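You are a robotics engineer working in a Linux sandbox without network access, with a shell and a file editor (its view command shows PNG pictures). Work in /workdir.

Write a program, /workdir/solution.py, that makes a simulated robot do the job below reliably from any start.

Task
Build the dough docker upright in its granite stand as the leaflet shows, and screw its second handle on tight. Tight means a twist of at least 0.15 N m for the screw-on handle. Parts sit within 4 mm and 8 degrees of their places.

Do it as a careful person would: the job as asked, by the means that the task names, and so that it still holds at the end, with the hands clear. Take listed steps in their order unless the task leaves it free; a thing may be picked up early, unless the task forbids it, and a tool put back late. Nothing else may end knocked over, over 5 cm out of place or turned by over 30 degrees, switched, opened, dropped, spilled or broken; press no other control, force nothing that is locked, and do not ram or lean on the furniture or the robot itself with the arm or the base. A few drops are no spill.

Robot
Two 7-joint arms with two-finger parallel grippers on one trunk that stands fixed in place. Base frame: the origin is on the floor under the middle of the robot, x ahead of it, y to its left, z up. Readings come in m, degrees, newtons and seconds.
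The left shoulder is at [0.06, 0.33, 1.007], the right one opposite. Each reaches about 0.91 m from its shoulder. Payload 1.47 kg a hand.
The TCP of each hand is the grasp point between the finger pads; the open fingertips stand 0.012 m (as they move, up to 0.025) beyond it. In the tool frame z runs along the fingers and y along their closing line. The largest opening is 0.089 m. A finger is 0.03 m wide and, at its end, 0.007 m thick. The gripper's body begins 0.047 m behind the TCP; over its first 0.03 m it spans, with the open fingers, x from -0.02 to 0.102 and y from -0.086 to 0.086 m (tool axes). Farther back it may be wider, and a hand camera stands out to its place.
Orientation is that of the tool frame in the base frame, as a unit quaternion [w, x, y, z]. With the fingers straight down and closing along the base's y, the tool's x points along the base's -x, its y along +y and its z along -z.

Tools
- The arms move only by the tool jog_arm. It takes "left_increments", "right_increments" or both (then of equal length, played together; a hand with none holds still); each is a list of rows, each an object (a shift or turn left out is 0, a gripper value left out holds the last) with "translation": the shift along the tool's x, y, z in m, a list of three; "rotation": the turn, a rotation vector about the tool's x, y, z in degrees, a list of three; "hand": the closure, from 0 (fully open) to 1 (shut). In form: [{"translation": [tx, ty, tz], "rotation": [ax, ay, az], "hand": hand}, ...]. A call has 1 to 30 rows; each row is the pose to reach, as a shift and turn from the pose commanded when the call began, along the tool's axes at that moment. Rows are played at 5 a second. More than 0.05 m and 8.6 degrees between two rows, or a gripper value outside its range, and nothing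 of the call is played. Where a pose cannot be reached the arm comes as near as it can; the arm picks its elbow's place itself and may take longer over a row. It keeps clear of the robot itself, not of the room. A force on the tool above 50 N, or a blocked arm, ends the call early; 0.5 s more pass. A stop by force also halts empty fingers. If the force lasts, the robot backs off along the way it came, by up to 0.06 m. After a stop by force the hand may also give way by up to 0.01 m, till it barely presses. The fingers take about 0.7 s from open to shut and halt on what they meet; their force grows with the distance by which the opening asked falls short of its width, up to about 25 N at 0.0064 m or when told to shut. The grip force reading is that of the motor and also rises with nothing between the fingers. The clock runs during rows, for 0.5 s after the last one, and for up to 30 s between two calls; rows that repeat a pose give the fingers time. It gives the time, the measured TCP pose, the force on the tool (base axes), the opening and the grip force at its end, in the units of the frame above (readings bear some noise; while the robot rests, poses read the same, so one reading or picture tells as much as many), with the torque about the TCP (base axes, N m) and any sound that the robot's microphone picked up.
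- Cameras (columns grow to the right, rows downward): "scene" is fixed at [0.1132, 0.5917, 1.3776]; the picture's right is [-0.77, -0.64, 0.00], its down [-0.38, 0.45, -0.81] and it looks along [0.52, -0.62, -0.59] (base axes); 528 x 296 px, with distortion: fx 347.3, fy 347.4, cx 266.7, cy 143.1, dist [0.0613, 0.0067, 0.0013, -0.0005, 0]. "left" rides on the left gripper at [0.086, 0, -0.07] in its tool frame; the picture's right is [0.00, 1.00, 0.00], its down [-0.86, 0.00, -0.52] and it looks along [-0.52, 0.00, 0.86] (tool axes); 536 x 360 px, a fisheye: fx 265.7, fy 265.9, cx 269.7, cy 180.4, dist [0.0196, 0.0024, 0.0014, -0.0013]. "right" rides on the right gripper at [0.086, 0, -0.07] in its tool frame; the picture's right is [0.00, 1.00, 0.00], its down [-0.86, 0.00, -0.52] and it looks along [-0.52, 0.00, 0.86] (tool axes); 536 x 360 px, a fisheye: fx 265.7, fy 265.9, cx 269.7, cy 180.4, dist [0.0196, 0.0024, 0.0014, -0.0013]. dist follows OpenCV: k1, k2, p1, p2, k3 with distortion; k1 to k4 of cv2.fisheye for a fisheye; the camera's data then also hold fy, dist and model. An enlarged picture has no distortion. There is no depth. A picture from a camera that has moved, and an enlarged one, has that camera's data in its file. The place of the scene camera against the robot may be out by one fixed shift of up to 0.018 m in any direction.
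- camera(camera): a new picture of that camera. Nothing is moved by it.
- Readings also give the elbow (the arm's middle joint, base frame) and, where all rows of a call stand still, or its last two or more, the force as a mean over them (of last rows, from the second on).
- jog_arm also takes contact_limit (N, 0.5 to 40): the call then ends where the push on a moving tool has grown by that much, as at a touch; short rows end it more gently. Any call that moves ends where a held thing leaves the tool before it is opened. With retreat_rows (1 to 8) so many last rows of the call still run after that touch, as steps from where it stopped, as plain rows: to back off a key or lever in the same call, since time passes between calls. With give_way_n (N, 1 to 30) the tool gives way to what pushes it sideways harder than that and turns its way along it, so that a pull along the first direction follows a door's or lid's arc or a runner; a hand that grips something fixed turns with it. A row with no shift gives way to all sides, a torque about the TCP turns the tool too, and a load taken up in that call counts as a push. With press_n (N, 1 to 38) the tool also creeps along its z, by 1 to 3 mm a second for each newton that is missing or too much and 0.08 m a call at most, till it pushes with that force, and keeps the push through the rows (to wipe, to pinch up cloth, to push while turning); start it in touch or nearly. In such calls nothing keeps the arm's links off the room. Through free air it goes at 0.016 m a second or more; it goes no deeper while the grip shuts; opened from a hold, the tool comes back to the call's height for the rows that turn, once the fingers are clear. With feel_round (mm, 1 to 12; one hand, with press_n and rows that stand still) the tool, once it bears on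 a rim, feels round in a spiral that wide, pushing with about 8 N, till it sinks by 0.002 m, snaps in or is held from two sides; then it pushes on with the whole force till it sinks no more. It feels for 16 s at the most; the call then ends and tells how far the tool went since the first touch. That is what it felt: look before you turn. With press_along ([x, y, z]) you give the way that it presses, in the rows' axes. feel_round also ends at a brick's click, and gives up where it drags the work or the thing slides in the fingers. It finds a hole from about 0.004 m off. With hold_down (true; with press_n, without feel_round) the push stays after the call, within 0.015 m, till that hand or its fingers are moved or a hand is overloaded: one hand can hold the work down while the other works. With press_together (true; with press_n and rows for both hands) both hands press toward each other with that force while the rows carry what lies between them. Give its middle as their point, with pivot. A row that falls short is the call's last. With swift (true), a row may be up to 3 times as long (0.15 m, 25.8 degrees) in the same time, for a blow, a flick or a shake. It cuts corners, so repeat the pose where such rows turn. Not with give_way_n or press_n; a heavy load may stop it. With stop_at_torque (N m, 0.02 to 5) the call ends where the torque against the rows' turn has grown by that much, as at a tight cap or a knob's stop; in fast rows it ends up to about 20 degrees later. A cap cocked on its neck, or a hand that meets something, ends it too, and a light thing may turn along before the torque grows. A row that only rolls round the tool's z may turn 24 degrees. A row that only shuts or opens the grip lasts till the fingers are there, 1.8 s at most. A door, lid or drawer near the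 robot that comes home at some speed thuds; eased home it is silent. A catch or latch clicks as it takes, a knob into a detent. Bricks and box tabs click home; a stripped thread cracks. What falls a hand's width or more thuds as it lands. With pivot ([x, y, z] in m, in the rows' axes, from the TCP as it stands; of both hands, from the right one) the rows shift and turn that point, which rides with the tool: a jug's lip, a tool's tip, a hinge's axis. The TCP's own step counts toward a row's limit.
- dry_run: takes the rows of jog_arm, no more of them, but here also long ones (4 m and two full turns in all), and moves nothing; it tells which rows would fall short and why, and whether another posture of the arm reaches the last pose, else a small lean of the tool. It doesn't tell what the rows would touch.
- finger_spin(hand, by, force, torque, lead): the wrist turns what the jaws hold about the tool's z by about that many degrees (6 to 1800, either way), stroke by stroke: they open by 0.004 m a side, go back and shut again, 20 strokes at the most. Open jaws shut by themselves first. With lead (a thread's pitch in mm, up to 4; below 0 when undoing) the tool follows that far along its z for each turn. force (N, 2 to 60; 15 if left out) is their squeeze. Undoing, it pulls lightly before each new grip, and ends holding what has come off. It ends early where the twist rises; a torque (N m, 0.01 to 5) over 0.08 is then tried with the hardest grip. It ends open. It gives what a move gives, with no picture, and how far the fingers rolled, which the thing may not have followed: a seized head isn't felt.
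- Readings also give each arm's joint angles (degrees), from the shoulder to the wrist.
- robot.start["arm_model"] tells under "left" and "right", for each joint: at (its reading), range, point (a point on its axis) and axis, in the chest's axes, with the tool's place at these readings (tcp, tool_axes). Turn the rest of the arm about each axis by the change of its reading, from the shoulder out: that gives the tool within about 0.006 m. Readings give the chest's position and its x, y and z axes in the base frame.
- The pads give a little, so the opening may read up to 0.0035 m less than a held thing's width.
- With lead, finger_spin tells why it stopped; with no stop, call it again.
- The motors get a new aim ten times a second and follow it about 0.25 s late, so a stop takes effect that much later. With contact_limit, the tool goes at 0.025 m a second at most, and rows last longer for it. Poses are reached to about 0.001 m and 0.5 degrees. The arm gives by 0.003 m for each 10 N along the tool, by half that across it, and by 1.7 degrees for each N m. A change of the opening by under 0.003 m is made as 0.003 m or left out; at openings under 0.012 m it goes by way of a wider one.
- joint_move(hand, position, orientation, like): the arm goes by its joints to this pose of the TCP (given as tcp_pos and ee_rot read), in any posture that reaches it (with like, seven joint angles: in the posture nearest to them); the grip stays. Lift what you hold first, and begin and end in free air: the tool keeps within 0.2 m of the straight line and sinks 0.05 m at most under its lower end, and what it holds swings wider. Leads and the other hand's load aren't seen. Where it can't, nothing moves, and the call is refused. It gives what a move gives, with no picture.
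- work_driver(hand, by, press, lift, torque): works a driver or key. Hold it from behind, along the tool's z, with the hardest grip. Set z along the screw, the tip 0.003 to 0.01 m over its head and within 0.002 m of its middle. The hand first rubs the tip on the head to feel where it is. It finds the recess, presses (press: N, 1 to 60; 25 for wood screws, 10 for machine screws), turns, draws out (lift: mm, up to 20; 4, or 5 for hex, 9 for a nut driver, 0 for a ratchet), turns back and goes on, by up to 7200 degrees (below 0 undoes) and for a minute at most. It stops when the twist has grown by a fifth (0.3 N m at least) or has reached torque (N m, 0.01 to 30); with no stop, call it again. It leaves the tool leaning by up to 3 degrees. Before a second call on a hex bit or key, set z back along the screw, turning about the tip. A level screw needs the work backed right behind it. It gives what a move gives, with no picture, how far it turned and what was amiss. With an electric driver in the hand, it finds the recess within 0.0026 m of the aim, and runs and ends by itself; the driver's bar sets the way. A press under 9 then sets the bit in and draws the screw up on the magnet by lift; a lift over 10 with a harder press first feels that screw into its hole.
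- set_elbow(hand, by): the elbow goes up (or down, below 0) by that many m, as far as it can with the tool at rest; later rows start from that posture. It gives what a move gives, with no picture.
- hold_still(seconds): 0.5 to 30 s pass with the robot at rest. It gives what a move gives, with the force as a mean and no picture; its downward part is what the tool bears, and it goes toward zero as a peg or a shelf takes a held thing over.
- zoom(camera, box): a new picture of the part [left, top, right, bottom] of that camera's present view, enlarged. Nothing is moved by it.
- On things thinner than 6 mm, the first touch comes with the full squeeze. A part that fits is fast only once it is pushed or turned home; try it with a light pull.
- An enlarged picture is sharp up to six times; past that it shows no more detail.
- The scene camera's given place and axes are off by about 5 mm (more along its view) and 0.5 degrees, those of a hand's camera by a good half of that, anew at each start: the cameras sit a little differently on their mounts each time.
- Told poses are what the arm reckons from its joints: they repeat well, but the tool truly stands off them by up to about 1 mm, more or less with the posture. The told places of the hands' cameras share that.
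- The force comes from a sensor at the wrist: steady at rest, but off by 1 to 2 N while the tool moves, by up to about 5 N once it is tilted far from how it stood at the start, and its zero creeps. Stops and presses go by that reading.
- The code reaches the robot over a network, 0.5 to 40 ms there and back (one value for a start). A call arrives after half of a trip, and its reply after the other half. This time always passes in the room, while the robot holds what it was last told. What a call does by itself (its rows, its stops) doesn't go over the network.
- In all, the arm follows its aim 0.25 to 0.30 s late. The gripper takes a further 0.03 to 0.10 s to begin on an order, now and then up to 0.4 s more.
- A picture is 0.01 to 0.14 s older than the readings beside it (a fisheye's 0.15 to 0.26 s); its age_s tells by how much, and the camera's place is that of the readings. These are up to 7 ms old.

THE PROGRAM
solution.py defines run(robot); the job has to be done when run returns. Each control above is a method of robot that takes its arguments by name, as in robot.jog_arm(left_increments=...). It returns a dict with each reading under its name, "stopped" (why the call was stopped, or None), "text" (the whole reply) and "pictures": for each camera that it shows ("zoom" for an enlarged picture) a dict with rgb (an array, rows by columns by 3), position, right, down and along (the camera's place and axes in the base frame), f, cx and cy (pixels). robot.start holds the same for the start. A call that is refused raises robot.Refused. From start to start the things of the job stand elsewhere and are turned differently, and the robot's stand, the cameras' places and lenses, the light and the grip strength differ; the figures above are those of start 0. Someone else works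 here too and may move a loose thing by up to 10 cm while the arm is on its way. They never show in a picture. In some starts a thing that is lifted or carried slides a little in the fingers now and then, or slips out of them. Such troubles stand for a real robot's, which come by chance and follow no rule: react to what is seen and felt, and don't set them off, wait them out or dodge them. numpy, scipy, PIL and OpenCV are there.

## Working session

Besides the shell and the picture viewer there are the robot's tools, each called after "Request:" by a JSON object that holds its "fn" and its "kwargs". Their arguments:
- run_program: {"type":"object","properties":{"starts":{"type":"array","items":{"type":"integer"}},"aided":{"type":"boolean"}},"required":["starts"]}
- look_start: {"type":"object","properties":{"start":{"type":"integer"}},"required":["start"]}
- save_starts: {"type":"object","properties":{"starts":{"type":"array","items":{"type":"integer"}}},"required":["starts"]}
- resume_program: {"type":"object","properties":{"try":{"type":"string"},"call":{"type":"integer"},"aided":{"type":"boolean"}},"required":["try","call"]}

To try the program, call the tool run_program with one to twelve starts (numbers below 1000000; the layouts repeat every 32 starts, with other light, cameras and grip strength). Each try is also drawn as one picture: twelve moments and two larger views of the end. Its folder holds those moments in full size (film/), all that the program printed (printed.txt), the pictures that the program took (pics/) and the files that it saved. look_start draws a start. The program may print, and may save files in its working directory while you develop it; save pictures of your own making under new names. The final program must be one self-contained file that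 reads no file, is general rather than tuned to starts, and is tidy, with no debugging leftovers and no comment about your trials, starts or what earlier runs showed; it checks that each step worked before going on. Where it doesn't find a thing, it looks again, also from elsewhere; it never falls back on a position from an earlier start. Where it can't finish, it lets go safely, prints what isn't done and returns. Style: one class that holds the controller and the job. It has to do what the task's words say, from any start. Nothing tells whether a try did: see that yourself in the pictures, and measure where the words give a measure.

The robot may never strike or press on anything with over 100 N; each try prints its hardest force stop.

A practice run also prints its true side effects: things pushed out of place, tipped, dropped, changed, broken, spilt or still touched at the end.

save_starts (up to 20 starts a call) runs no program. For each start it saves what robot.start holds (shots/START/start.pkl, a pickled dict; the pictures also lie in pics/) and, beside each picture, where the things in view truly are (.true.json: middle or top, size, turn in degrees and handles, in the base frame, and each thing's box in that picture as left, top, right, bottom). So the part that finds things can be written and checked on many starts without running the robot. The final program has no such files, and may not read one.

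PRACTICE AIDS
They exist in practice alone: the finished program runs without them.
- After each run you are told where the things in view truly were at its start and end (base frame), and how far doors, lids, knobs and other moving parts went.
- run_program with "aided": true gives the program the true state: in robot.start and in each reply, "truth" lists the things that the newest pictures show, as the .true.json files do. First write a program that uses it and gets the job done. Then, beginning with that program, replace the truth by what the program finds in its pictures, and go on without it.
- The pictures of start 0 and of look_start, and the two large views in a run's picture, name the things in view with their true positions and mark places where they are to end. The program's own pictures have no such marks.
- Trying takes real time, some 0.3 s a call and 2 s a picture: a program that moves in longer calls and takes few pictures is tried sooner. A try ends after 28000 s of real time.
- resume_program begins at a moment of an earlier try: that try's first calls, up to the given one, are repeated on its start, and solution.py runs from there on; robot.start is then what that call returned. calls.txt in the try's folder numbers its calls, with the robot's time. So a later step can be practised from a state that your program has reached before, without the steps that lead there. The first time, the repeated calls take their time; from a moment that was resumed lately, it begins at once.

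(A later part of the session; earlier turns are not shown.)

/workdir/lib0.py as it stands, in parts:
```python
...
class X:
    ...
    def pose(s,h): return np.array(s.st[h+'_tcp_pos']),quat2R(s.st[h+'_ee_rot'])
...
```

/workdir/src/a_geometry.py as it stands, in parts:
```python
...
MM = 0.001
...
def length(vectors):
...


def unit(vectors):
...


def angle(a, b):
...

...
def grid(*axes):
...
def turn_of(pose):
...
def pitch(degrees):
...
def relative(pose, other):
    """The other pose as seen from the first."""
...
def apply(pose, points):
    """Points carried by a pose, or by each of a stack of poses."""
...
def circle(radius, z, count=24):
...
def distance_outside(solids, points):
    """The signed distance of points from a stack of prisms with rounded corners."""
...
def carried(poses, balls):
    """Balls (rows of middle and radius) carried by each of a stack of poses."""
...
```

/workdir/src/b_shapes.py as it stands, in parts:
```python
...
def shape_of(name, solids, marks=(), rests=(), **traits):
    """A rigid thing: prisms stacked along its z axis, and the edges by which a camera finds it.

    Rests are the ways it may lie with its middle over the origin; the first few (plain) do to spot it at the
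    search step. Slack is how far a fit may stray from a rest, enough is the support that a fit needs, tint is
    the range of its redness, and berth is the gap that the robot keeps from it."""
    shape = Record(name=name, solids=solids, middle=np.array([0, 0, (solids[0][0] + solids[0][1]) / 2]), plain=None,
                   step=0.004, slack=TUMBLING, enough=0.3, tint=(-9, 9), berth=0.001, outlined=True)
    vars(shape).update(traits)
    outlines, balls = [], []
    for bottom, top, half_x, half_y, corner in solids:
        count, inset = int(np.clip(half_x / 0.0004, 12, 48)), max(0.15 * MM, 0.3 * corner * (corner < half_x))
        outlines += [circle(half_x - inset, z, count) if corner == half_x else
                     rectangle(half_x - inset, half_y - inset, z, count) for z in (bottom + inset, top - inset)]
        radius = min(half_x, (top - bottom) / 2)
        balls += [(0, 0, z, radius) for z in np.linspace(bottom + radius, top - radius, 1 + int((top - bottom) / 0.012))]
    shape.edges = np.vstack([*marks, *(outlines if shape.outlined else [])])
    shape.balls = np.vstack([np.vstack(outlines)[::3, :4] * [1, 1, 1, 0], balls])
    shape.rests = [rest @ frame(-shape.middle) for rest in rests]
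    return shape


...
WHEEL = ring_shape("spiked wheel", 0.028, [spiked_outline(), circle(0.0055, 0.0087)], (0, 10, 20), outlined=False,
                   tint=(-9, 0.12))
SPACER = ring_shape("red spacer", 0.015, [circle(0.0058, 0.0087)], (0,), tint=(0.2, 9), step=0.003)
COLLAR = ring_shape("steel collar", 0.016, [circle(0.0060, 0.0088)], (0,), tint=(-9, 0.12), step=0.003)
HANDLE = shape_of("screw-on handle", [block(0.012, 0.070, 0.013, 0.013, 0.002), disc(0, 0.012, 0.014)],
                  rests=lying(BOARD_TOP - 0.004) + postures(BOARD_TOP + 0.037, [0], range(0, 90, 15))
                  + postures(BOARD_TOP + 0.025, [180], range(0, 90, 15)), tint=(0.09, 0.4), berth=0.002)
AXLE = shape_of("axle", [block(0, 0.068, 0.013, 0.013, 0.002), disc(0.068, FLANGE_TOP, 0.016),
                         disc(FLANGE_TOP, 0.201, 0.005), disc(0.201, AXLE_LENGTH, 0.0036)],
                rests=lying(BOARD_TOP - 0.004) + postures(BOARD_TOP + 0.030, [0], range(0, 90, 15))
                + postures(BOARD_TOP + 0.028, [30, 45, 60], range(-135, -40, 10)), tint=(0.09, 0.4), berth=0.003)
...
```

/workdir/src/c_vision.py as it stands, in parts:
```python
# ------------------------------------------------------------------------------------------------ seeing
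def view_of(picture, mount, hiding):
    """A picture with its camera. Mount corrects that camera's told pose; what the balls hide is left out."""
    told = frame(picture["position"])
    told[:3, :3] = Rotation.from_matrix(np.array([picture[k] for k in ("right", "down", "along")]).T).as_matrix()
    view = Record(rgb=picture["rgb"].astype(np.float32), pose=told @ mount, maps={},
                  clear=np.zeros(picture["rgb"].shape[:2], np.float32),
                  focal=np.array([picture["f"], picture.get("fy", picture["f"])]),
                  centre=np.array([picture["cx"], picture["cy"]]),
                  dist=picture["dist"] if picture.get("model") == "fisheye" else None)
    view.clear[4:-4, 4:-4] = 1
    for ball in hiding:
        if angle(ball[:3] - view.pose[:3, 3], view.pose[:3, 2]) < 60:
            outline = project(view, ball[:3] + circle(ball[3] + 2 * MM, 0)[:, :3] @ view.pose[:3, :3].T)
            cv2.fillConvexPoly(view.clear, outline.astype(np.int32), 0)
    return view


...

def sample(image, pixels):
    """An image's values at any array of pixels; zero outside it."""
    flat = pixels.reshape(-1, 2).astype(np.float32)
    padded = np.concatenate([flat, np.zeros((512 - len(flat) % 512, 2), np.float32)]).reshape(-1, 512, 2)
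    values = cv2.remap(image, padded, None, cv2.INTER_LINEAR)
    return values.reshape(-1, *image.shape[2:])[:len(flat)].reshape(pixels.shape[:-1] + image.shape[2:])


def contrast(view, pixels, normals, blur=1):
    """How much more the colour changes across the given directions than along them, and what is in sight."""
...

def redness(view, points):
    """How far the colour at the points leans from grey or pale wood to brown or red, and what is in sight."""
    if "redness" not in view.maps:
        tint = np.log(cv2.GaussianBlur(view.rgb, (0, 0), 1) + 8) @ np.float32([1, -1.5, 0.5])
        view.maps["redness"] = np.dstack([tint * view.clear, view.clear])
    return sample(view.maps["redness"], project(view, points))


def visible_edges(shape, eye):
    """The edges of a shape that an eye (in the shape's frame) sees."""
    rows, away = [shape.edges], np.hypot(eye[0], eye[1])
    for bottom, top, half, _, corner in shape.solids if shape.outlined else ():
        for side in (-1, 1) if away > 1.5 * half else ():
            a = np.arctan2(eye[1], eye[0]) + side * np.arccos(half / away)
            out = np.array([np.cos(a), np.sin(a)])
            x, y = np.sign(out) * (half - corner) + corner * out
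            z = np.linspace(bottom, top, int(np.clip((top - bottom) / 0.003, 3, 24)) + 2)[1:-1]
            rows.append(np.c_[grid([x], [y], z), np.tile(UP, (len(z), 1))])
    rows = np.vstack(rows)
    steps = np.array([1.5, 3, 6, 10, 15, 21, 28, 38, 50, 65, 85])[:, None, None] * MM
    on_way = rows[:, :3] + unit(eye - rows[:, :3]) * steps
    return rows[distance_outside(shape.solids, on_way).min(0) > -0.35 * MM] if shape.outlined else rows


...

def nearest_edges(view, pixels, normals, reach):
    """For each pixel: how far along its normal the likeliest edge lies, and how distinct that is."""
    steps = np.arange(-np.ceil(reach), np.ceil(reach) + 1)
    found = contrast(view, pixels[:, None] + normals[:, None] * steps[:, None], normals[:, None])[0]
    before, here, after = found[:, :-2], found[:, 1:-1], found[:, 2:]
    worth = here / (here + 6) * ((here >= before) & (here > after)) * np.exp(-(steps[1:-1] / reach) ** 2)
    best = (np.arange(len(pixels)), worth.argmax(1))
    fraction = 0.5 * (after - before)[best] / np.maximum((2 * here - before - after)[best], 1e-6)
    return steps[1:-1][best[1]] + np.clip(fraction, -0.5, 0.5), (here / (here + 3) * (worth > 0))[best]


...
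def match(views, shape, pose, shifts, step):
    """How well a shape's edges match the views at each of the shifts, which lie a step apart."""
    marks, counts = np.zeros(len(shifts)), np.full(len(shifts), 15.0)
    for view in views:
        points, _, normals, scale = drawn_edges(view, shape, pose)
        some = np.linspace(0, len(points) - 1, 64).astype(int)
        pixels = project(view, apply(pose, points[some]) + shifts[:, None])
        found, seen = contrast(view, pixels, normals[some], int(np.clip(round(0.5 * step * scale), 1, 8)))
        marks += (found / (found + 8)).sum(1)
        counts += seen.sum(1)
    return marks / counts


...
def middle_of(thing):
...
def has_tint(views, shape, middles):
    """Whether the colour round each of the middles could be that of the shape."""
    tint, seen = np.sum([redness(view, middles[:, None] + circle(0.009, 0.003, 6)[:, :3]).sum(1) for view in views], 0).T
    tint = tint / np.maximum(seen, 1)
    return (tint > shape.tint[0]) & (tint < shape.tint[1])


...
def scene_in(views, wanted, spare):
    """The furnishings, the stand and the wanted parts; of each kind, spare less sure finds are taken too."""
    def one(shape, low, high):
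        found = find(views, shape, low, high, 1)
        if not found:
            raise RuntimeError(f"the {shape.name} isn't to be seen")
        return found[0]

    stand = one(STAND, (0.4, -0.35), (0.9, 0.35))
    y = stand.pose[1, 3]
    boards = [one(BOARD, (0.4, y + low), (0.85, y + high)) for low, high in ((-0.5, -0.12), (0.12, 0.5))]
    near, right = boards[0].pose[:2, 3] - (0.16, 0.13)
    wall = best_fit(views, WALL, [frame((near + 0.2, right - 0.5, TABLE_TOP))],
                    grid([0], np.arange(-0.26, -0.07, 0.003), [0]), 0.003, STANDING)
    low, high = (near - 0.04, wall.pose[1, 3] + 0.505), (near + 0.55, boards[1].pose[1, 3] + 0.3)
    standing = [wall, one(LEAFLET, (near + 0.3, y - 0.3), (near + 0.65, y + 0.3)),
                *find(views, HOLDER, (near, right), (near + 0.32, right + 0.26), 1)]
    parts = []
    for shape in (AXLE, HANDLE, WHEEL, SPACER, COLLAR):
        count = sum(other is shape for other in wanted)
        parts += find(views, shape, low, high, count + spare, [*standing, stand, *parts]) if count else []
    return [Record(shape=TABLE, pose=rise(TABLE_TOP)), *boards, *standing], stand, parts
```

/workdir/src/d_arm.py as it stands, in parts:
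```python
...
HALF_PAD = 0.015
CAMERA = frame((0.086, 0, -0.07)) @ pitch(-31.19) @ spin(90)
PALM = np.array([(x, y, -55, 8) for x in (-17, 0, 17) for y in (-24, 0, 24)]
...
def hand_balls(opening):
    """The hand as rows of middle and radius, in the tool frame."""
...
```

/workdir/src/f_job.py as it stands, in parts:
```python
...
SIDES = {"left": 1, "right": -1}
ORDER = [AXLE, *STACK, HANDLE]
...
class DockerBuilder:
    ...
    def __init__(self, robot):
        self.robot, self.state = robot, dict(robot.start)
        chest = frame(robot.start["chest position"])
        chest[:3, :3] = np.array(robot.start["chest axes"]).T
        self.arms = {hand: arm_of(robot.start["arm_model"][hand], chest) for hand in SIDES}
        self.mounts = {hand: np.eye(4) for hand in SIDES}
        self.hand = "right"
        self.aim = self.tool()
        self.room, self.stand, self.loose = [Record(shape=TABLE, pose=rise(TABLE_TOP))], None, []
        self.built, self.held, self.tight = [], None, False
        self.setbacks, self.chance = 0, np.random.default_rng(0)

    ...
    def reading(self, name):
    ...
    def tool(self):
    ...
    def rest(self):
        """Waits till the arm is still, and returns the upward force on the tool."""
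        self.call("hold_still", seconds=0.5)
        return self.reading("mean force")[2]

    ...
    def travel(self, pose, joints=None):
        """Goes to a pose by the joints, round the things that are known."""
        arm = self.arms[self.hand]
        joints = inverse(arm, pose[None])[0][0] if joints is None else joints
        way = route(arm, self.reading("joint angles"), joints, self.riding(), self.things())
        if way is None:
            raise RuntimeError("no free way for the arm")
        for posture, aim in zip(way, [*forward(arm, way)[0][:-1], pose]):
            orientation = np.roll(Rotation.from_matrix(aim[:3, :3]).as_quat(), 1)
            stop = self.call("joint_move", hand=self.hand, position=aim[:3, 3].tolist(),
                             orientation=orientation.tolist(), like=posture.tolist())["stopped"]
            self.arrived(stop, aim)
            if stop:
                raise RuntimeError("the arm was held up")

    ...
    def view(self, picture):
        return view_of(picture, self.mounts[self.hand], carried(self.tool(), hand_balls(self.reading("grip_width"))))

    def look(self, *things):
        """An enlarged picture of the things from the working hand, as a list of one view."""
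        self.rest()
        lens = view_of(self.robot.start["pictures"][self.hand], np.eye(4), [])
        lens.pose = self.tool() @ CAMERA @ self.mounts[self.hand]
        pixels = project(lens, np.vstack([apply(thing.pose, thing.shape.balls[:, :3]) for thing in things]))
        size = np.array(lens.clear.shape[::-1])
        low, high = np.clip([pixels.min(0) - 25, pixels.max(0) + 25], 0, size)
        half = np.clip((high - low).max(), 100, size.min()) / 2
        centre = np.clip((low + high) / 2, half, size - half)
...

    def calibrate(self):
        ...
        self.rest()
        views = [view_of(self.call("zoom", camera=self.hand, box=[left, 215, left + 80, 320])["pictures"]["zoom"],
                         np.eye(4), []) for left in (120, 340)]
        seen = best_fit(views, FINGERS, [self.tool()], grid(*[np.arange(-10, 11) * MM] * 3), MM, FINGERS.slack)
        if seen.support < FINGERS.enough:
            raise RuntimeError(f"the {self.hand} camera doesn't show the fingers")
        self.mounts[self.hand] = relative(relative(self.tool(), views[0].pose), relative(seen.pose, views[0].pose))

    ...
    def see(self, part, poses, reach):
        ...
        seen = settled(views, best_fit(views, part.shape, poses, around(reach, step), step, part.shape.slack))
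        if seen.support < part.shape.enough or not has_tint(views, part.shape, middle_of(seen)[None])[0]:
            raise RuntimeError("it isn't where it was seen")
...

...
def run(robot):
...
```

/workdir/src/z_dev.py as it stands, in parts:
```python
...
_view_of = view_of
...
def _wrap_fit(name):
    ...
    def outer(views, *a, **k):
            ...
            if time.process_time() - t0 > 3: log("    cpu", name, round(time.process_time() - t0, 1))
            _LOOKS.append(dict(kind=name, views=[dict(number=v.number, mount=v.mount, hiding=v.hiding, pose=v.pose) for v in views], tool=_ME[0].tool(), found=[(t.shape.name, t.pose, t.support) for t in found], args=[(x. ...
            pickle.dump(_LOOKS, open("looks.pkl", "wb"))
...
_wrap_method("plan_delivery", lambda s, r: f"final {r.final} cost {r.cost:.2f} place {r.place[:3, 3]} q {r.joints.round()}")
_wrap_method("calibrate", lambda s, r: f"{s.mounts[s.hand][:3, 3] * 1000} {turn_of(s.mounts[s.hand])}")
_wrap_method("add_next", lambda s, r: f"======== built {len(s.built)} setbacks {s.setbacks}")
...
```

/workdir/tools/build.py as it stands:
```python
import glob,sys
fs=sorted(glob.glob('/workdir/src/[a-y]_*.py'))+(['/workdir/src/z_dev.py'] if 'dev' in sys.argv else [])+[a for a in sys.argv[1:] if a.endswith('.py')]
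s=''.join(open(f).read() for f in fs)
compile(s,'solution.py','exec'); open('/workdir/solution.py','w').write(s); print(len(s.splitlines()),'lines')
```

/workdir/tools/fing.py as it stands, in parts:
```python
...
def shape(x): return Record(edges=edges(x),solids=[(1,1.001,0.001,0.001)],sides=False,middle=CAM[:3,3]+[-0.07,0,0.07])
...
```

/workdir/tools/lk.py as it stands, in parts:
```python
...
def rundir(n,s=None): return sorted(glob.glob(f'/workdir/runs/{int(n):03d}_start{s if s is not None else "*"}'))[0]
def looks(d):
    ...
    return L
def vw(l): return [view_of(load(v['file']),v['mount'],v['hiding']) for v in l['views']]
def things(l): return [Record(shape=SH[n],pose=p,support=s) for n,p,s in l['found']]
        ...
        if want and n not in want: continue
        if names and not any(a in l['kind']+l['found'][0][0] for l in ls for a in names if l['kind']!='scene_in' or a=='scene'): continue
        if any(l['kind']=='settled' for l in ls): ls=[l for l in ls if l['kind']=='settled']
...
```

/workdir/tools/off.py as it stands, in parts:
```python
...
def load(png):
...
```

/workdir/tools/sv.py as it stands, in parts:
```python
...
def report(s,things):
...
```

```bash
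cd /workdir
python - <<'EOF'
s=open('src/c_vision.py').read()
def rep(a,b,cnt=1):
    global s
    assert a in s,a
    s=s.replace(a,b)
a=s.index('def view_of('); b=s.index('def sample(')
s=s[:a]+'''def view_of(picture, pose, hiding=()):
    """A picture with its camera at a pose; what the hiding balls cover is left out."""
    view = Record(rgb=picture["rgb"].astype(np.float32), pose=pose, maps={},
                  clear=np.zeros(picture["rgb"].shape[:2], np.float32),
                  focal=np.float32([picture["f"], picture.get("fy", picture["f"])]),
                  centre=np.float32([picture["cx"], picture["cy"]]) - 0.5,
                  dist=picture["dist"] if picture.get("model") == "fisheye" else None)
    view.clear[4:-4, 4:-4] = 1
    for ball in hiding:
        if angle(ball[:3] - pose[:3, 3], pose[:3, 2]) < 60:
            outline = project(view, ball[:3] + circle(ball[3] + 2 * MM, 0)[:, :3] @ pose[:3, :3].T)
            cv2.fillConvexPoly(view.clear, outline.astype(np.int32), 0)
    return view


def project(view, points, shifts=None):
    """The pixels of points in the base frame; with shifts, those of the points at each of the shifts."""
    x, y, z = np.moveaxis((points - view.pose[:3, 3]) @ view.pose[:3, :3], -1, 0)
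    if shifts is not None:
        x, y, z = np.float32([x, y, z])[:, None] + np.float32(shifts @ view.pose[:3, :3]).T[..., None]
    if view.dist is None:
        stretch = 1 / np.maximum(z, 1e-3)
    else:
        off_axis = np.sqrt(x * x + y * y) + 1e-9
        a, (k1, k2, k3, k4) = np.arctan2(off_axis, z), view.dist
        aa = a * a
        stretch = a * (1 + aa * (k1 + aa * (k2 + aa * (k3 + aa * k4)))) / off_axis
    return np.stack([x * stretch * view.focal[0] + view.centre[0], y * stretch * view.focal[1] + view.centre[1]], -1)


'''+s[b:]
a=s.index('def visible_edges('); b=s.index('def nearest_edges(')
s=s[:a]+'''def visible_edges(shape, eye, most):
    """At most so many of the edges of a shape that an eye (in the shape's frame) sees."""
    rows, away = shape.edges, np.hypot(eye[0], eye[1])
    if shape.outlined:
        z, half, corner, side = shape.flanks[away > 1.5 * shape.flanks[:, 1]].T
        a = np.arctan2(eye[1], eye[0]) + side * np.arccos(half / away)
        x, y = (np.sign(out) * (half - corner) + corner * out for out in (np.cos(a), np.sin(a)))
        rows = np.vstack([rows, np.stack([x, y, z, 0 * z, 0 * z, 0 * z + 1], 1)])
    rows = rows[np.linspace(0, len(rows) - 1, min(most, len(rows))).astype(int)]
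    if shape.outlined:
        steps = np.array([1.5, 3, 6, 10, 15, 21, 28, 38, 50, 65, 85])[:, None, None] * MM
        rows = rows[distance_outside(shape.solids, rows[:, :3] + unit(eye - rows[:, :3]) * steps).min(0) > -0.35 * MM]
    return rows


def drawn_edges(view, shape, pose, most=400):
    """A shape's visible edges in a view: own-frame points, pixels, normals, and pixels a metre."""
    rows = visible_edges(shape, (view.pose[:3, 3] - pose[:3, 3]) @ pose[:3, :3], most)
    points = apply(pose, np.array([rows[:, :3], rows[:, :3] + rows[:, 3:] * 1e-4]))
    pixels, further = project(view, points)
    scale = view.focal[0] / length(points[0] - view.pose[:3, 3]).mean()
    return rows[:, :3], pixels, unit(further - pixels)[:, ::-1] * [-1, 1], scale


'''+s[b:]
rep('''        points, _, normals, scale = drawn_edges(view, shape, pose)
        some = np.linspace(0, len(points) - 1, 64).astype(int)
        pixels = project(view, apply(pose, points[some]) + shifts[:, None])
        found, seen = contrast(view, pixels, normals[some], int(np.clip(round(0.5 * step * scale), 1, 8)))
''','''        points, _, normals, scale = drawn_edges(view, shape, pose, 71)
        pixels = project(view, apply(pose, points), shifts)
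        found, seen = contrast(view, pixels, np.float32(normals), int(np.clip(round(0.5 * step * scale), 1, 8)))
''')
rep('''    tint, seen = np.sum([redness(view, middles[:, None] + circle(0.009, 0.003, 6)[:, :3]).sum(1) for view in views], 0).T
    tint = tint / np.maximum(seen, 1)
    return (tint > shape.tint[0]) & (tint < shape.tint[1])
''','''    tint, seen = sum(redness(view, circle(0.009, 0.003, 6)[:, :3], middles) for view in views).T
    tint = tint / np.maximum(seen, 0.5)
    return np.sum((tint > shape.tint[0]) & (tint < shape.tint[1]), axis=0) >= 4
''')
rep('def redness(view, points):','def redness(view, points, shifts):')
rep('return sample(view.maps["redness"], project(view, points))','return sample(view.maps["redness"], project(view, points, shifts))')
rep("near - 0.04, wall","near - 0.03, wall")
rep("for shape in (AXLE, HANDLE, WHEEL, SPACER, COLLAR):","for shape in (SPACER, AXLE, HANDLE, WHEEL, COLLAR):")
open('src/c_vision.py','w').write(s)

s=open('src/b_shapes.py').read()
rep("    outlines, balls = [], []\n","    outlines, flanks, balls = [], [], []\n")
rep("        radius = min(half_x, (top - bottom) / 2)\n","""        heights = np.linspace(bottom, top, int(np.clip((top - bottom) / 0.003, 3, 24)) + 2)[1:-1]
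        flanks.append(grid(heights, [half_x], [corner], [-1, 1]))
        radius = min(half_x, (top - bottom) / 2)
""")
rep("    shape.balls = np.vstack(","    shape.flanks = np.vstack(flanks)\n    shape.balls = np.vstack(")
open('src/b_shapes.py','w').write(s)

s=open('src/d_arm.py').read()
rep("pitch(-31.19)","pitch(-31.15)")
open('src/d_arm.py','w').write(s)

s=open('src/f_job.py').read()
rep("self.mounts = {hand: np.eye(4) for hand in SIDES}","self.mounts = dict.fromkeys(SIDES, CAMERA)")
rep("return view_of(picture, self.mounts[self.hand], carried(self.tool(), hand_balls(self.reading(\"grip_width\"))))","tool = self.tool()\n        return view_of(picture, tool @ self.mounts[self.hand], carried(tool, hand_balls(self.reading(\"grip_width\"))))")
rep('''        lens = view_of(self.robot.start["pictures"][self.hand], np.eye(4), [])
        lens.pose = self.tool() @ CAMERA @ self.mounts[self.hand]
''','''        lens = view_of(self.robot.start["pictures"][self.hand], self.tool() @ self.mounts[self.hand])
''')
rep("                         np.eye(4), []) for left in (120, 340)]","                         CAMERA) for left in (120, 340)]")
rep("FINGERS, [self.tool()], grid","FINGERS, [np.eye(4)], grid")
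rep("relative(relative(self.tool(), views[0].pose), relative(seen.pose, views[0].pose))","relative(seen.pose, CAMERA)")
rep("if seen.support < part.shape.enough or not has_tint(views, part.shape, middle_of(seen)[None])[0]:","if seen.support < part.shape.enough:")
open('src/f_job.py','w').write(s)

s=open('src/z_dev.py').read()
rep('''def view_of(picture, mount, hiding):
    v = _view_of(picture, mount, hiding); v.number = _N[0]; v.hiding = hiding; v.mount = mount''','''def view_of(picture, pose, hiding=()):
    v = _view_of(picture, pose, hiding); v.number = _N[0]; v.hiding = hiding''')
rep("mount=v.mount, ","")
rep('{s.mounts[s.hand][:3, 3] * 1000} {turn_of(s.mounts[s.hand])}','{relative(CAMERA, s.mounts[s.hand])[:3, 3] * 1000} {turn_of(relative(CAMERA, s.mounts[s.hand]))}')
open('src/z_dev.py','w').write(s)
s=open('tools/lk.py').read()
rep("view_of(load(v['file']),v['mount'],v['hiding'])","view_of(load(v['file']),v['pose'],v['hiding'])")
open('tools/lk.py','w').write(s)
EOF
python - <<'EOF'
import sys; sys.path.insert(0,'tools')
from lk import *
from sv import report
L=looks(rundir(16))
import cProfile,pstats
l=[l for l in L if l['kind']=='scene_in'][0]; vs=vw(l)
cProfile.run('r=scene_in(vs,ORDER,0)','/tmp/prof'); pstats.Stats('/tmp/prof').sort_stats('cumtime').print_stats(14)
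report(13,[r[1],*r[2]])
EOF
```

```text
Fri Dec 25 10:01:32 2026    /tmp/prof

         2939155 function calls (2931261 primitive calls) in 21.929 seconds

   Ordered by: cumulative time
   List reduced from 176 to 14 due to restriction <14>

   ncalls  tottime  percall  cumtime  percall filename:lineno(function)
        1    0.000    0.000   21.928   21.928 {built-in method builtins.exec}
        1    0.000    0.000   21.928   21.928 <string>:1(<module>)
        1    0.000    0.000   21.928   21.928 /workdir/src/c_vision.py:233(scene_in)
       10    0.018    0.002   21.874    2.187 /workdir/src/c_vision.py:197(find)
     2871    0.320    0.000   13.801    0.005 /workdir/src/c_vision.py:134(match)
       10    0.165    0.017   13.269    1.327 /workdir/src/c_vision.py:178(likely_places)
       49    0.006    0.000    7.926    0.162 /workdir/src/c_vision.py:146(best_fit)
    11736    0.638    0.000    7.623    0.001 /workdir/src/c_vision.py:75(drawn_edges)
    25226    5.523    0.000    6.835    0.000 /workdir/src/c_vision.py:17(project)
        4    0.000    0.000    5.456    1.364 /workdir/src/c_vision.py:235(one)
  6209/49    0.004    0.000    5.119    0.104 {built-in method builtins.max}
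      178    0.001    0.000    5.118    0.029 /workdir/src/c_vision.py:150(<genexpr>)
      129    0.504    0.004    5.117    0.040 /workdir/src/c_vision.py:101(fit)
    11736    1.232    0.000    4.374    0.000 /workdir/src/c_vision.py:60(visible_edges)


   granite stand   [ 0.642 -0.037  0.76 ] sup 0.78 tilt 0 hd 3 err [ 1  1 -1] T0
   red spacer      [ 0.616 -0.198  0.75 ] sup 0.84 tilt 24 hd 135 err [1 0 0] T21
   red spacer      [ 0.476 -0.246  0.753] sup 0.81 tilt 6 hd 0 err [0 0 1] T0
   red spacer      [ 0.559 -0.204  0.751] sup 0.79 tilt 30 hd 90 err [1 0 0] T30
   red spacer      [ 0.643 -0.35   0.753] sup 0.77 tilt 4 hd 135 err [0 0 1] T0
   red spacer      [ 0.423 -0.179  0.744] sup 0.74 tilt 5 hd 0 err [1 0 0] T0
   red spacer      [ 0.623 -0.301  0.754] sup 0.73 tilt 10 hd -135 err [1 0 2] T0
   axle            [ 0.8   -0.307  0.847] sup 0.65 tilt 1 hd 31 err [1 0 2] T0
   screw-on handle [ 0.676 -0.263  0.763] sup 0.64 tilt 90 hd -38 
   spiked wheel    [0.714 0.373 0.753] sup 0.72 tilt 1 hd 3 err [-1  1  1] T0
   spiked wheel    [0.544 0.201 0.753] sup 0.72 tilt 2 hd 9 err [0 1 1] T0
   spiked wheel    [0.561 0.359 0.752] sup 0.71 tilt 3 hd 1 err [0 1 0] T0
   spiked wheel    [0.621 0.445 0.75 ] sup 0.67 tilt 1 hd 23 err [-1  2 -2] T0
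   spiked wheel    [0.424 0.191 0.75 ] sup 0.59 tilt 15 hd 180 err [ 0  1 -1] T18
   spiked wheel    [0.429 0.334 0.751] sup 0.55 tilt 20 hd 180 err [ 1  1 -1] T21
   spiked wheel    [0.439 0.417 0.752] sup 0.50 tilt 5 hd -30 err [0 1 0] T0
   steel collar    [ 0.453 -0.418  0.751] sup 0.67 tilt 5 hd -0 err [ 0  0 -1] T0
```

```bash
cd /workdir && echo "ATTEMPTS = 4" > out/few.py && python tools/build.py dev out/few.py
```

```text
1228 lines
```

Request:
{"fn": "run_program", "kwargs": {"starts": [13], "aided": true}}

```text
start 13: the program ran to its end; ended at 817 s after 544 calls; force stops 0; side effects: docker handle is still touched; picture: runs/017_start13/film.png
truly, at the start (base frame, m): granite stand middle [0.641, -0.038, 0.761], turned 93.0 degrees; docker axle middle [0.799, -0.307, 0.845], turned 119.0 degrees; spiked wheel middle [0.424, 0.19, 0.751], turned -90.0 degrees; red spacer middle [0.643, -0.35, 0.752], turned 75.0 degrees; spiked wheel middle [0.428, 0.333, 0.752], turned 1.0 degrees; red spacer middle [0.422, -0.179, 0.744], turned 127.0 degrees; spiked wheel middle [0.439, 0.416, 0.752], turned 1.0 degrees; red spacer middle [0.558, -0.204, 0.751], turned -168.0 degrees; spiked wheel middle [0.544, 0.2, 0.752], turned -52.0 degrees; red spacer middle [0.615, -0.198, 0.75], turned 66.0 degrees; spiked wheel middle [0.561, 0.358, 0.752], turned 179.0 degrees; red spacer middle [0.476, -0.246, 0.752], turned 18.0 degrees; spiked wheel middle [0.622, 0.443, 0.752], turned 83.0 degrees; red spacer middle [0.622, -0.301, 0.752], turned 177.0 degrees; spiked wheel middle [0.715, 0.372, 0.752], turned 34.0 degrees; steel collar middle [0.453, -0.418, 0.752], turned -98.0 degrees
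truly, at the end (base frame, m): granite stand middle [0.641, -0.038, 0.761], turned 93.0 degrees; docker axle middle [0.447, 0.37, 0.951], turned -126.0 degrees; spiked wheel middle [0.452, 0.37, 0.996], turned -36.0 degrees; red spacer middle [0.451, 0.37, 0.987], turned -137.0 degrees; spiked wheel middle [0.456, 0.369, 1.031], turned 55.0 degrees; red spacer middle [0.455, 0.37, 1.022], turned 102.0 degrees; spiked wheel middle [0.453, 0.37, 1.014], turned 84.0 degrees; red spacer middle [0.449, 0.37, 0.969], turned -155.0 degrees; spiked wheel middle [0.447, 0.37, 0.943], turned -98.0 degrees; red spacer middle [0.445, 0.37, 0.934], turned 104.0 degrees; spiked wheel middle [0.449, 0.369, 0.96], turned 83.0 degrees; red spacer middle [0.448, 0.369, 0.951], turned 11.0 degrees; spiked wheel middle [0.451, 0.37, 0.978], turned 24.0 degrees; red spacer middle [0.453, 0.369, 1.005], turned -113.0 degrees; spiked wheel middle [0.445, 0.37, 0.925], turned -4.0 degrees; steel collar middle [0.457, 0.37, 1.04], turned 78.0 degrees
spiked wheel: it left the fingers
spiked wheel: it left the fingers
red spacer: the fingers didn't close on it
screw-on handle: the axle's stud isn't where it was seen
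screw-on handle: the thread didn't take
screw-on handle: the arm was held up
Not done: the screw-on handle can't be put in place
```

```bash
cd /workdir; grep -n "built 15" runs/017_start13/log.txt; awk '/built 15/{f=1} f' runs/017_start13/log.txt | cut -c1-210 | sed 's/joint_move/jm/; s/jog_arm/jog/; s/hold_still/hold/' | tail -75
```

```text
727:  > add_next ======== built 15 setbacks 0 cpu 4.5
  > plan_pick screw-on handle right cost 2.36 tilt 70 at [-0.0186  0.      0.0638] cpu 9.5
493 jog r {'n': 1, 'hand': 0.0} t 738.5 [0.6696, -0.2733, 0.8995] q [6, 21, 0, 106, -2, 38, 7] w 0.0884 F [-0.3, -0.4, 0.6] Tz 0.0 
494 jm r {'like': [14.42, 55.77, -0.0, 53.15, -13.08, 83.75, -49.79]} t 741.7 [0.6962, -0.222, 0.8387] q [14, 56, 1, 52, -14, 84, -50] w 0.0884 F [-0.3, -0.5, 0.7] Tz -0.01 
495 hold r {} t 742.7 [0.696, -0.2218, 0.8387] q [14, 56, 1, 52, -14, 84, -50] w 0.0884 F [-0.3, -0.5, 0.62] Tz 0.0 
496 zoom right {'box': [196, 123, 334, 261]}
    best_fit screw-on handle [ 0.6739 -0.2656  0.7602] sup 0.66 tilt 91.4 hd -167.9 
    settled screw-on handle [ 0.6747 -0.2638  0.7615] sup 0.58 tilt 90.9 hd 179.3 
497 jog r {'n': 1, 'hand': 0.48} t 744.1 [0.696, -0.2218, 0.8387] q [14, 56, 1, 52, -14, 84, -50] w 0.0468 F [-0.3, -0.6, 0.6] Tz -0.01 
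498 jog r {'n': 2} t 745.0 [0.6924, -0.2278, 0.8081] q [15, 59, 0, 53, -15, 83, -49] w 0.0468 F [-0.3, -0.5, 0.8] Tz -0.01 
499 jog r {'contact_limit': 5, 'n': 8} t 747.3 [0.687, -0.238, 0.7794] q [14, 58, 0, 59, -16, 78, -48] w 0.0468 F [-0.3, -0.6, 0.6] Tz -0.01 
500 jog r {'n': 1, 'hand': 1.0} t 748.5 [0.6869, -0.2379, 0.7791] q [14, 58, 0, 59, -16, 78, -48] w 0.026 F [-0.3, -0.6, 0.6] Tz -0.01 
501 jog r {'n': 2} t 749.5 [0.6898, -0.2306, 0.839] q [14, 56, 0, 53, -15, 86, -50] w 0.026 F [-0.4, -0.6, -0.3] Tz -0.01 
  > plan_delivery final False cost 0.88 place [0.4998 0.0633 0.74  ] q [ 52.  37.   0. 138.  23. -66.  -2.] cpu 0.4
502 jm r {'like': [24.97, -15.65, -0.0, 118.0, 0.01, 62.64, -0.01]} t 753.1 [0.4772, -0.1364, 1.087] q [24, -16, 1, 118, 0, 63, 0] w 0.026 F [-0.3, -0.6, -0.2] Tz -0.01 
503 jm r {'like': [52.28, 37.3, 0.0, 137.81, 23.09, -65.67, -1.8]} t 757.0 [0.4843, 0.0538, 0.8607] q [52, 38, 1, 138, 23, -66, -2] w 0.026 F [-0.1, -0.7, -0.4] Tz 0.07 
504 hold r {} t 758.0 [0.4843, 0.0538, 0.8611] q [52, 37, 1, 138, 23, -66, -2] w 0.026 F [-0.27, -0.61, -0.33] Tz 0.05 
505 zoom right {'box': [188, 181, 334, 328]}
    in_fingers screw-on handle [0.4989 0.0622 0.8327] sup 0.80 tilt 0.7 hd 30.8 
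506 jog r {'n': 1} t 758.9 [0.4847, 0.0553, 0.8619] q [52, 37, 1, 137, 25, -65, -3] w 0.026 F [-0.2, -0.7, -0.3] Tz 0.06 
507 jog r {'contact_limit': 2.5, 'n': 16} t 762.9 [0.485, 0.0551, 0.8032] q [52, 49, 1, 132, 23, -71, 0] w 0.026 F [-0.2, -0.6, 0.4] Tz 0.06 STOP stopped in row 16 (right hand): the force on the tool change
508 jog r {'n': 1, 'hand': 0.48} t 763.9 [0.485, 0.0551, 0.8032] q [52, 49, 1, 132, 23, -71, 0] w 0.046 F [-0.3, -0.7, 0.6] Tz 0.06 
509 jog r {'n': 3} t 765.2 [0.4357, 0.0278, 0.8236] q [53, 43, 3, 144, 26, -77, 1] w 0.046 F [-0.2, -0.4, 0.4] Tz 0.04 
510 jm r {'like': [4.97, -6.28, -0.0, 139.53, 0.01, 31.74, -0.01]} t 769.3 [0.5189, -0.2894, 0.9068] q [10, -6, -5, 139, -1, 32, 1] w 0.046 F [-0.2, -0.6, 0.7] Tz 0.02 
511 jm r {'like': [-6.67, -26.42, -0.0, 121.62, 1.83, 69.9, -7.05]} t 770.8 [0.46, -0.3702, 1.1199] q [-6, -26, 0, 122, 2, 70, -7] w 0.046 F [-0.2, -0.5, 0.6] Tz 0.0 
512 jog l {'n': 1, 'hand': 0.0} t 771.6 [0.4601, 0.3698, 1.1202] q [-6, -26, -1, 121, 1, 70, -7] w 0.0888 F [0.2, 0.1, -0.2] Tz 0.0 
513 jm l {'like': [29.04, 5.42, -0.0, 127.32, 13.42, 35.05, -41.17]} t 773.5 [0.4983, 0.0657, 0.8941] q [23, 6, 6, 127, 12, 35, -40] w 0.0888 F [0.5, -0.3, -0.3] Tz -0.01 
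514 hold l {} t 774.5 [0.4988, 0.0654, 0.895] q [23, 5, 6, 127, 12, 35, -40] w 0.0888 F [0.27, -0.07, -0.33] Tz 0.01 
515 zoom left {'box': [217, 132, 320, 235]}
    best_fit screw-on handle [0.499  0.0637 0.7728] sup 0.54 tilt 0.3 hd 30.0 
    settled screw-on handle [0.4996 0.0631 0.775 ] sup 0.49 tilt 0.0 hd 30.3 
  > plan_pick screw-on handle left cost 0.26 tilt 20 at [-0.003   0.      0.0653] cpu 1.8
516 jog l {'n': 1, 'hand': 0.0} t 777.1 [0.4988, 0.0654, 0.8949] q [23, 5, 6, 127, 12, 35, -40] w 0.0888 F [0.3, 0.0, -0.3] Tz 0.0 
517 jm l {'like': [39.46, 10.73, 0.0, 124.93, -29.28, 40.98, 91.48]} t 781.0 [0.4788, 0.0514, 0.8617] q [42, 11, -3, 125, -29, 41, 91] w 0.0888 F [0.2, -0.3, -0.1] Tz 0.02 
518 hold l {} t 782.0 [0.4795, 0.0511, 0.8622] q [42, 11, -3, 125, -29, 41, 91] w 0.0888 F [0.2, -0.13, -0.33] Tz 0.02 
519 zoom left {'box': [217, 128, 319, 230]}
    best_fit screw-on handle [0.5    0.0631 0.778 ] sup 0.61 tilt 1.3 hd 30.0 
    settled screw-on handle [0.4994 0.0631 0.775 ] sup 0.52 tilt 0.0 hd 29.2 
520 jog l {'n': 1, 'hand': 0.48} t 783.3 [0.4795, 0.0511, 0.8623] q [42, 11, -3, 125, -29, 41, 91] w 0.0464 F [0.3, -0.2, -0.4] Tz 0.02 
521 jog l {'n': 1} t 784.2 [0.4879, 0.0567, 0.833] q [41, 14, -4, 126, -31, 36, 91] w 0.0464 F [0.1, 0.0, -0.3] Tz 0.01 
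522 jog l {'contact_limit': 5, 'n': 8} t 786.3 [0.4978, 0.0613, 0.8052] q [38, 19, -2, 125, -34, 33, 94] w 0.0464 F [0.2, -0.1, -0.3] Tz 0.02 
523 jog l {'n': 1, 'hand': 1.0} t 787.5 [0.4969, 0.0612, 0.8051] q [38, 19, -2, 125, -34, 33, 94] w 0.026 F [-0.1, -0.2, -0.2] Tz 0.03 
524 jog l {'n': 2} t 788.5 [0.4905, 0.0588, 0.8646] q [38, 11, 0, 124, -29, 40, 89] w 0.026 F [0.4, -0.1, -0.7] Tz 0.02 
  > plan_delivery final True cost 0.08 place [ 0.6404 -0.0386  0.9581] q [ 39.  22.  -0.  82. -15.  62.  47.] cpu 0.2
525 jm l {'like': [39.0, 22.32, -0.0, 81.82, -14.95, 61.52, 47.16]} t 790.7 [0.5926, -0.0415, 1.0348] q [38, 22, 1, 82, -15, 61, 48] w 0.026 F [0.3, 0.0, -1.1] Tz 0.01 
526 hold l {} t 791.7 [0.5927, -0.041, 1.0354] q [38, 22, 1, 82, -15, 61, 48] w 0.026 F [0.1, 0.09, -0.88] Tz 0.0 
527 zoom left {'box': [169, 110, 370, 311]}
    in_fingers screw-on handle [ 0.5954 -0.0413  1.0046] sup 0.66 tilt 1.4 hd 3.0 
    best_fit axle's stud [ 0.6387 -0.0378  0.9483] sup 0.30 tilt 0.1 hd 2.6 
PRINT screw-on handle: the axle's stud isn't where it was seen
528 jog l {'n': 2} t 793.0 [0.5852, -0.0409, 1.0952] q [39, 22, 1, 73, -15, 71, 46] w 0.026 F [0.1, -0.2, -0.4] Tz 0.02 
  > plan_delivery final True cost 0.08 place [ 0.6404 -0.0386  0.9581] q [ 39.  23.  -0.  81. -13.  63.  46.] cpu 0.2
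529 jm l {'like': [38.54, 22.87, -0.0, 80.6, -13.44, 62.54, 45.86]} t 795.0 [0.5935, -0.0401, 1.0366] q [38, 23, 1, 81, -14, 63, 46] w 0.026 F [-0.3, -0.5, -1.1] Tz 0.04 
530 hold l {} t 796.0 [0.594, -0.0406, 1.0361] q [38, 23, 1, 80, -14, 63, 46] w 0.026 F [0.16, -0.32, -0.9] Tz 0.04 
531 zoom left {'box': [165, 108, 371, 314]}
    in_fingers screw-on handle [ 0.5944 -0.0408  1.0007] sup 0.81 tilt 0.8 hd 2.9 
    best_fit axle's stud [ 0.6396 -0.038   0.9483] sup 0.39 tilt 0.0 hd 2.6 
532 jog l {'n': 2} t 797.1 [0.6397, -0.038, 1.0405] q [35, 33, 1, 65, -12, 69, 42] w 0.026 F [0.4, -0.5, -0.9] Tz 0.03 
533 hold l {} t 798.1 [0.6393, -0.0379, 1.0405] q [35, 32, 1, 65, -12, 68, 42] w 0.026 F [0.19, -0.23, -0.84] Tz 0.02 
534 jog l {'contact_limit': 3, 'n': 5} t 799.7 [0.6397, -0.0383, 1.0239] q [35, 32, 1, 68, -13, 66, 42] w 0.026 F [-0.1, 0.0, 1.4] Tz 0.03 
535 jog l {'press_n': 5, 'press_along': [-0.31, -0.0, 0.95], 'n': 12} t 802.7 [0.64, -0.0374, 1.0237] q [14, 40, 24, 58, 0, 74, -56] w 0.026 F [0.1, 0.6, 3.9] Tz 0.04 
536 jog l {'n': 1} t 803.4 [0.6395, -0.0376, 1.0237] q [14, 40, 24, 58, 0, 74, -56] w 0.026 F [0.8, 0.4, 0.4] Tz 0.04 
537 hold l {} t 804.4 [0.6393, -0.0379, 1.0239] q [14, 40, 24, 58, 0, 74, -56] w 0.026 F [0.8, 0.31, 0.16] Tz 0.03 
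PRINT screw-on handle: the thread didn't take
538 jog l {'n': 2} t 805.4 [0.6403, -0.0316, 1.0843] q [17, 45, 23, 39, -2, 88, -55] w 0.026 F [0.1, 0.3, -4.6] Tz 0.02 
  > plan_delivery final True cost 0.08 place [ 0.6396 -0.038   0.9581] q [ 38.  24.  -0.  78. -13.  65.  45.] cpu 0.3
539 jm l {'like': [38.32, 23.62, -0.0, 78.46, -12.62, 64.53, 44.68]} t 809.3 [0.5956, -0.042, 1.0569] q [38, 22, 1, 78, -13, 64, 45] w 0.0264 F [0.0, -1.8, 11.9] Tz -0.01 
540 hold l {} t 810.3 [0.5956, -0.042, 1.0569] q [38, 22, 1, 78, -13, 64, 45] w 0.0264 F [0.01, -1.73, 12.12] Tz 0.0 
541 zoom left {'box': [169, 111, 368, 311]}
    in_fingers screw-on handle [ 0.5972 -0.0437  1.0168] sup 0.60 tilt 5.6 hd 3.6 
    best_fit axle's stud [ 0.6339 -0.043   0.9483] sup 0.35 tilt 0.0 hd 2.6 
542 jog l {'n': 2} t 811.5 [0.6339, -0.0476, 1.0566] q [36, 36, 1, 56, -11, 76, 40] w 0.0264 F [-0.5, -2.2, 7.5] Tz 0.02 
PRINT screw-on handle: the arm was held up
543 jog l {'n': 2} t 813.2 [0.63, -0.0462, 1.1058] q [38, 44, 0, 34, -12, 91, 37] w 0.026 F [0.3, -0.1, -3.6] Tz 0.02 
PRINT Not done: the screw-on handle can't be put in place
544 jm l {'like': [-6.64, -26.36, -0.0, 121.57, 1.83, 69.89, -7.07]} t 817.3 [0.4608, 0.3696, 1.1196] q [-6, -26, 0, 121, 1, 70, -7] w 0.026 F [0.3, 0.0, -4.3] Tz 0.01 
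```

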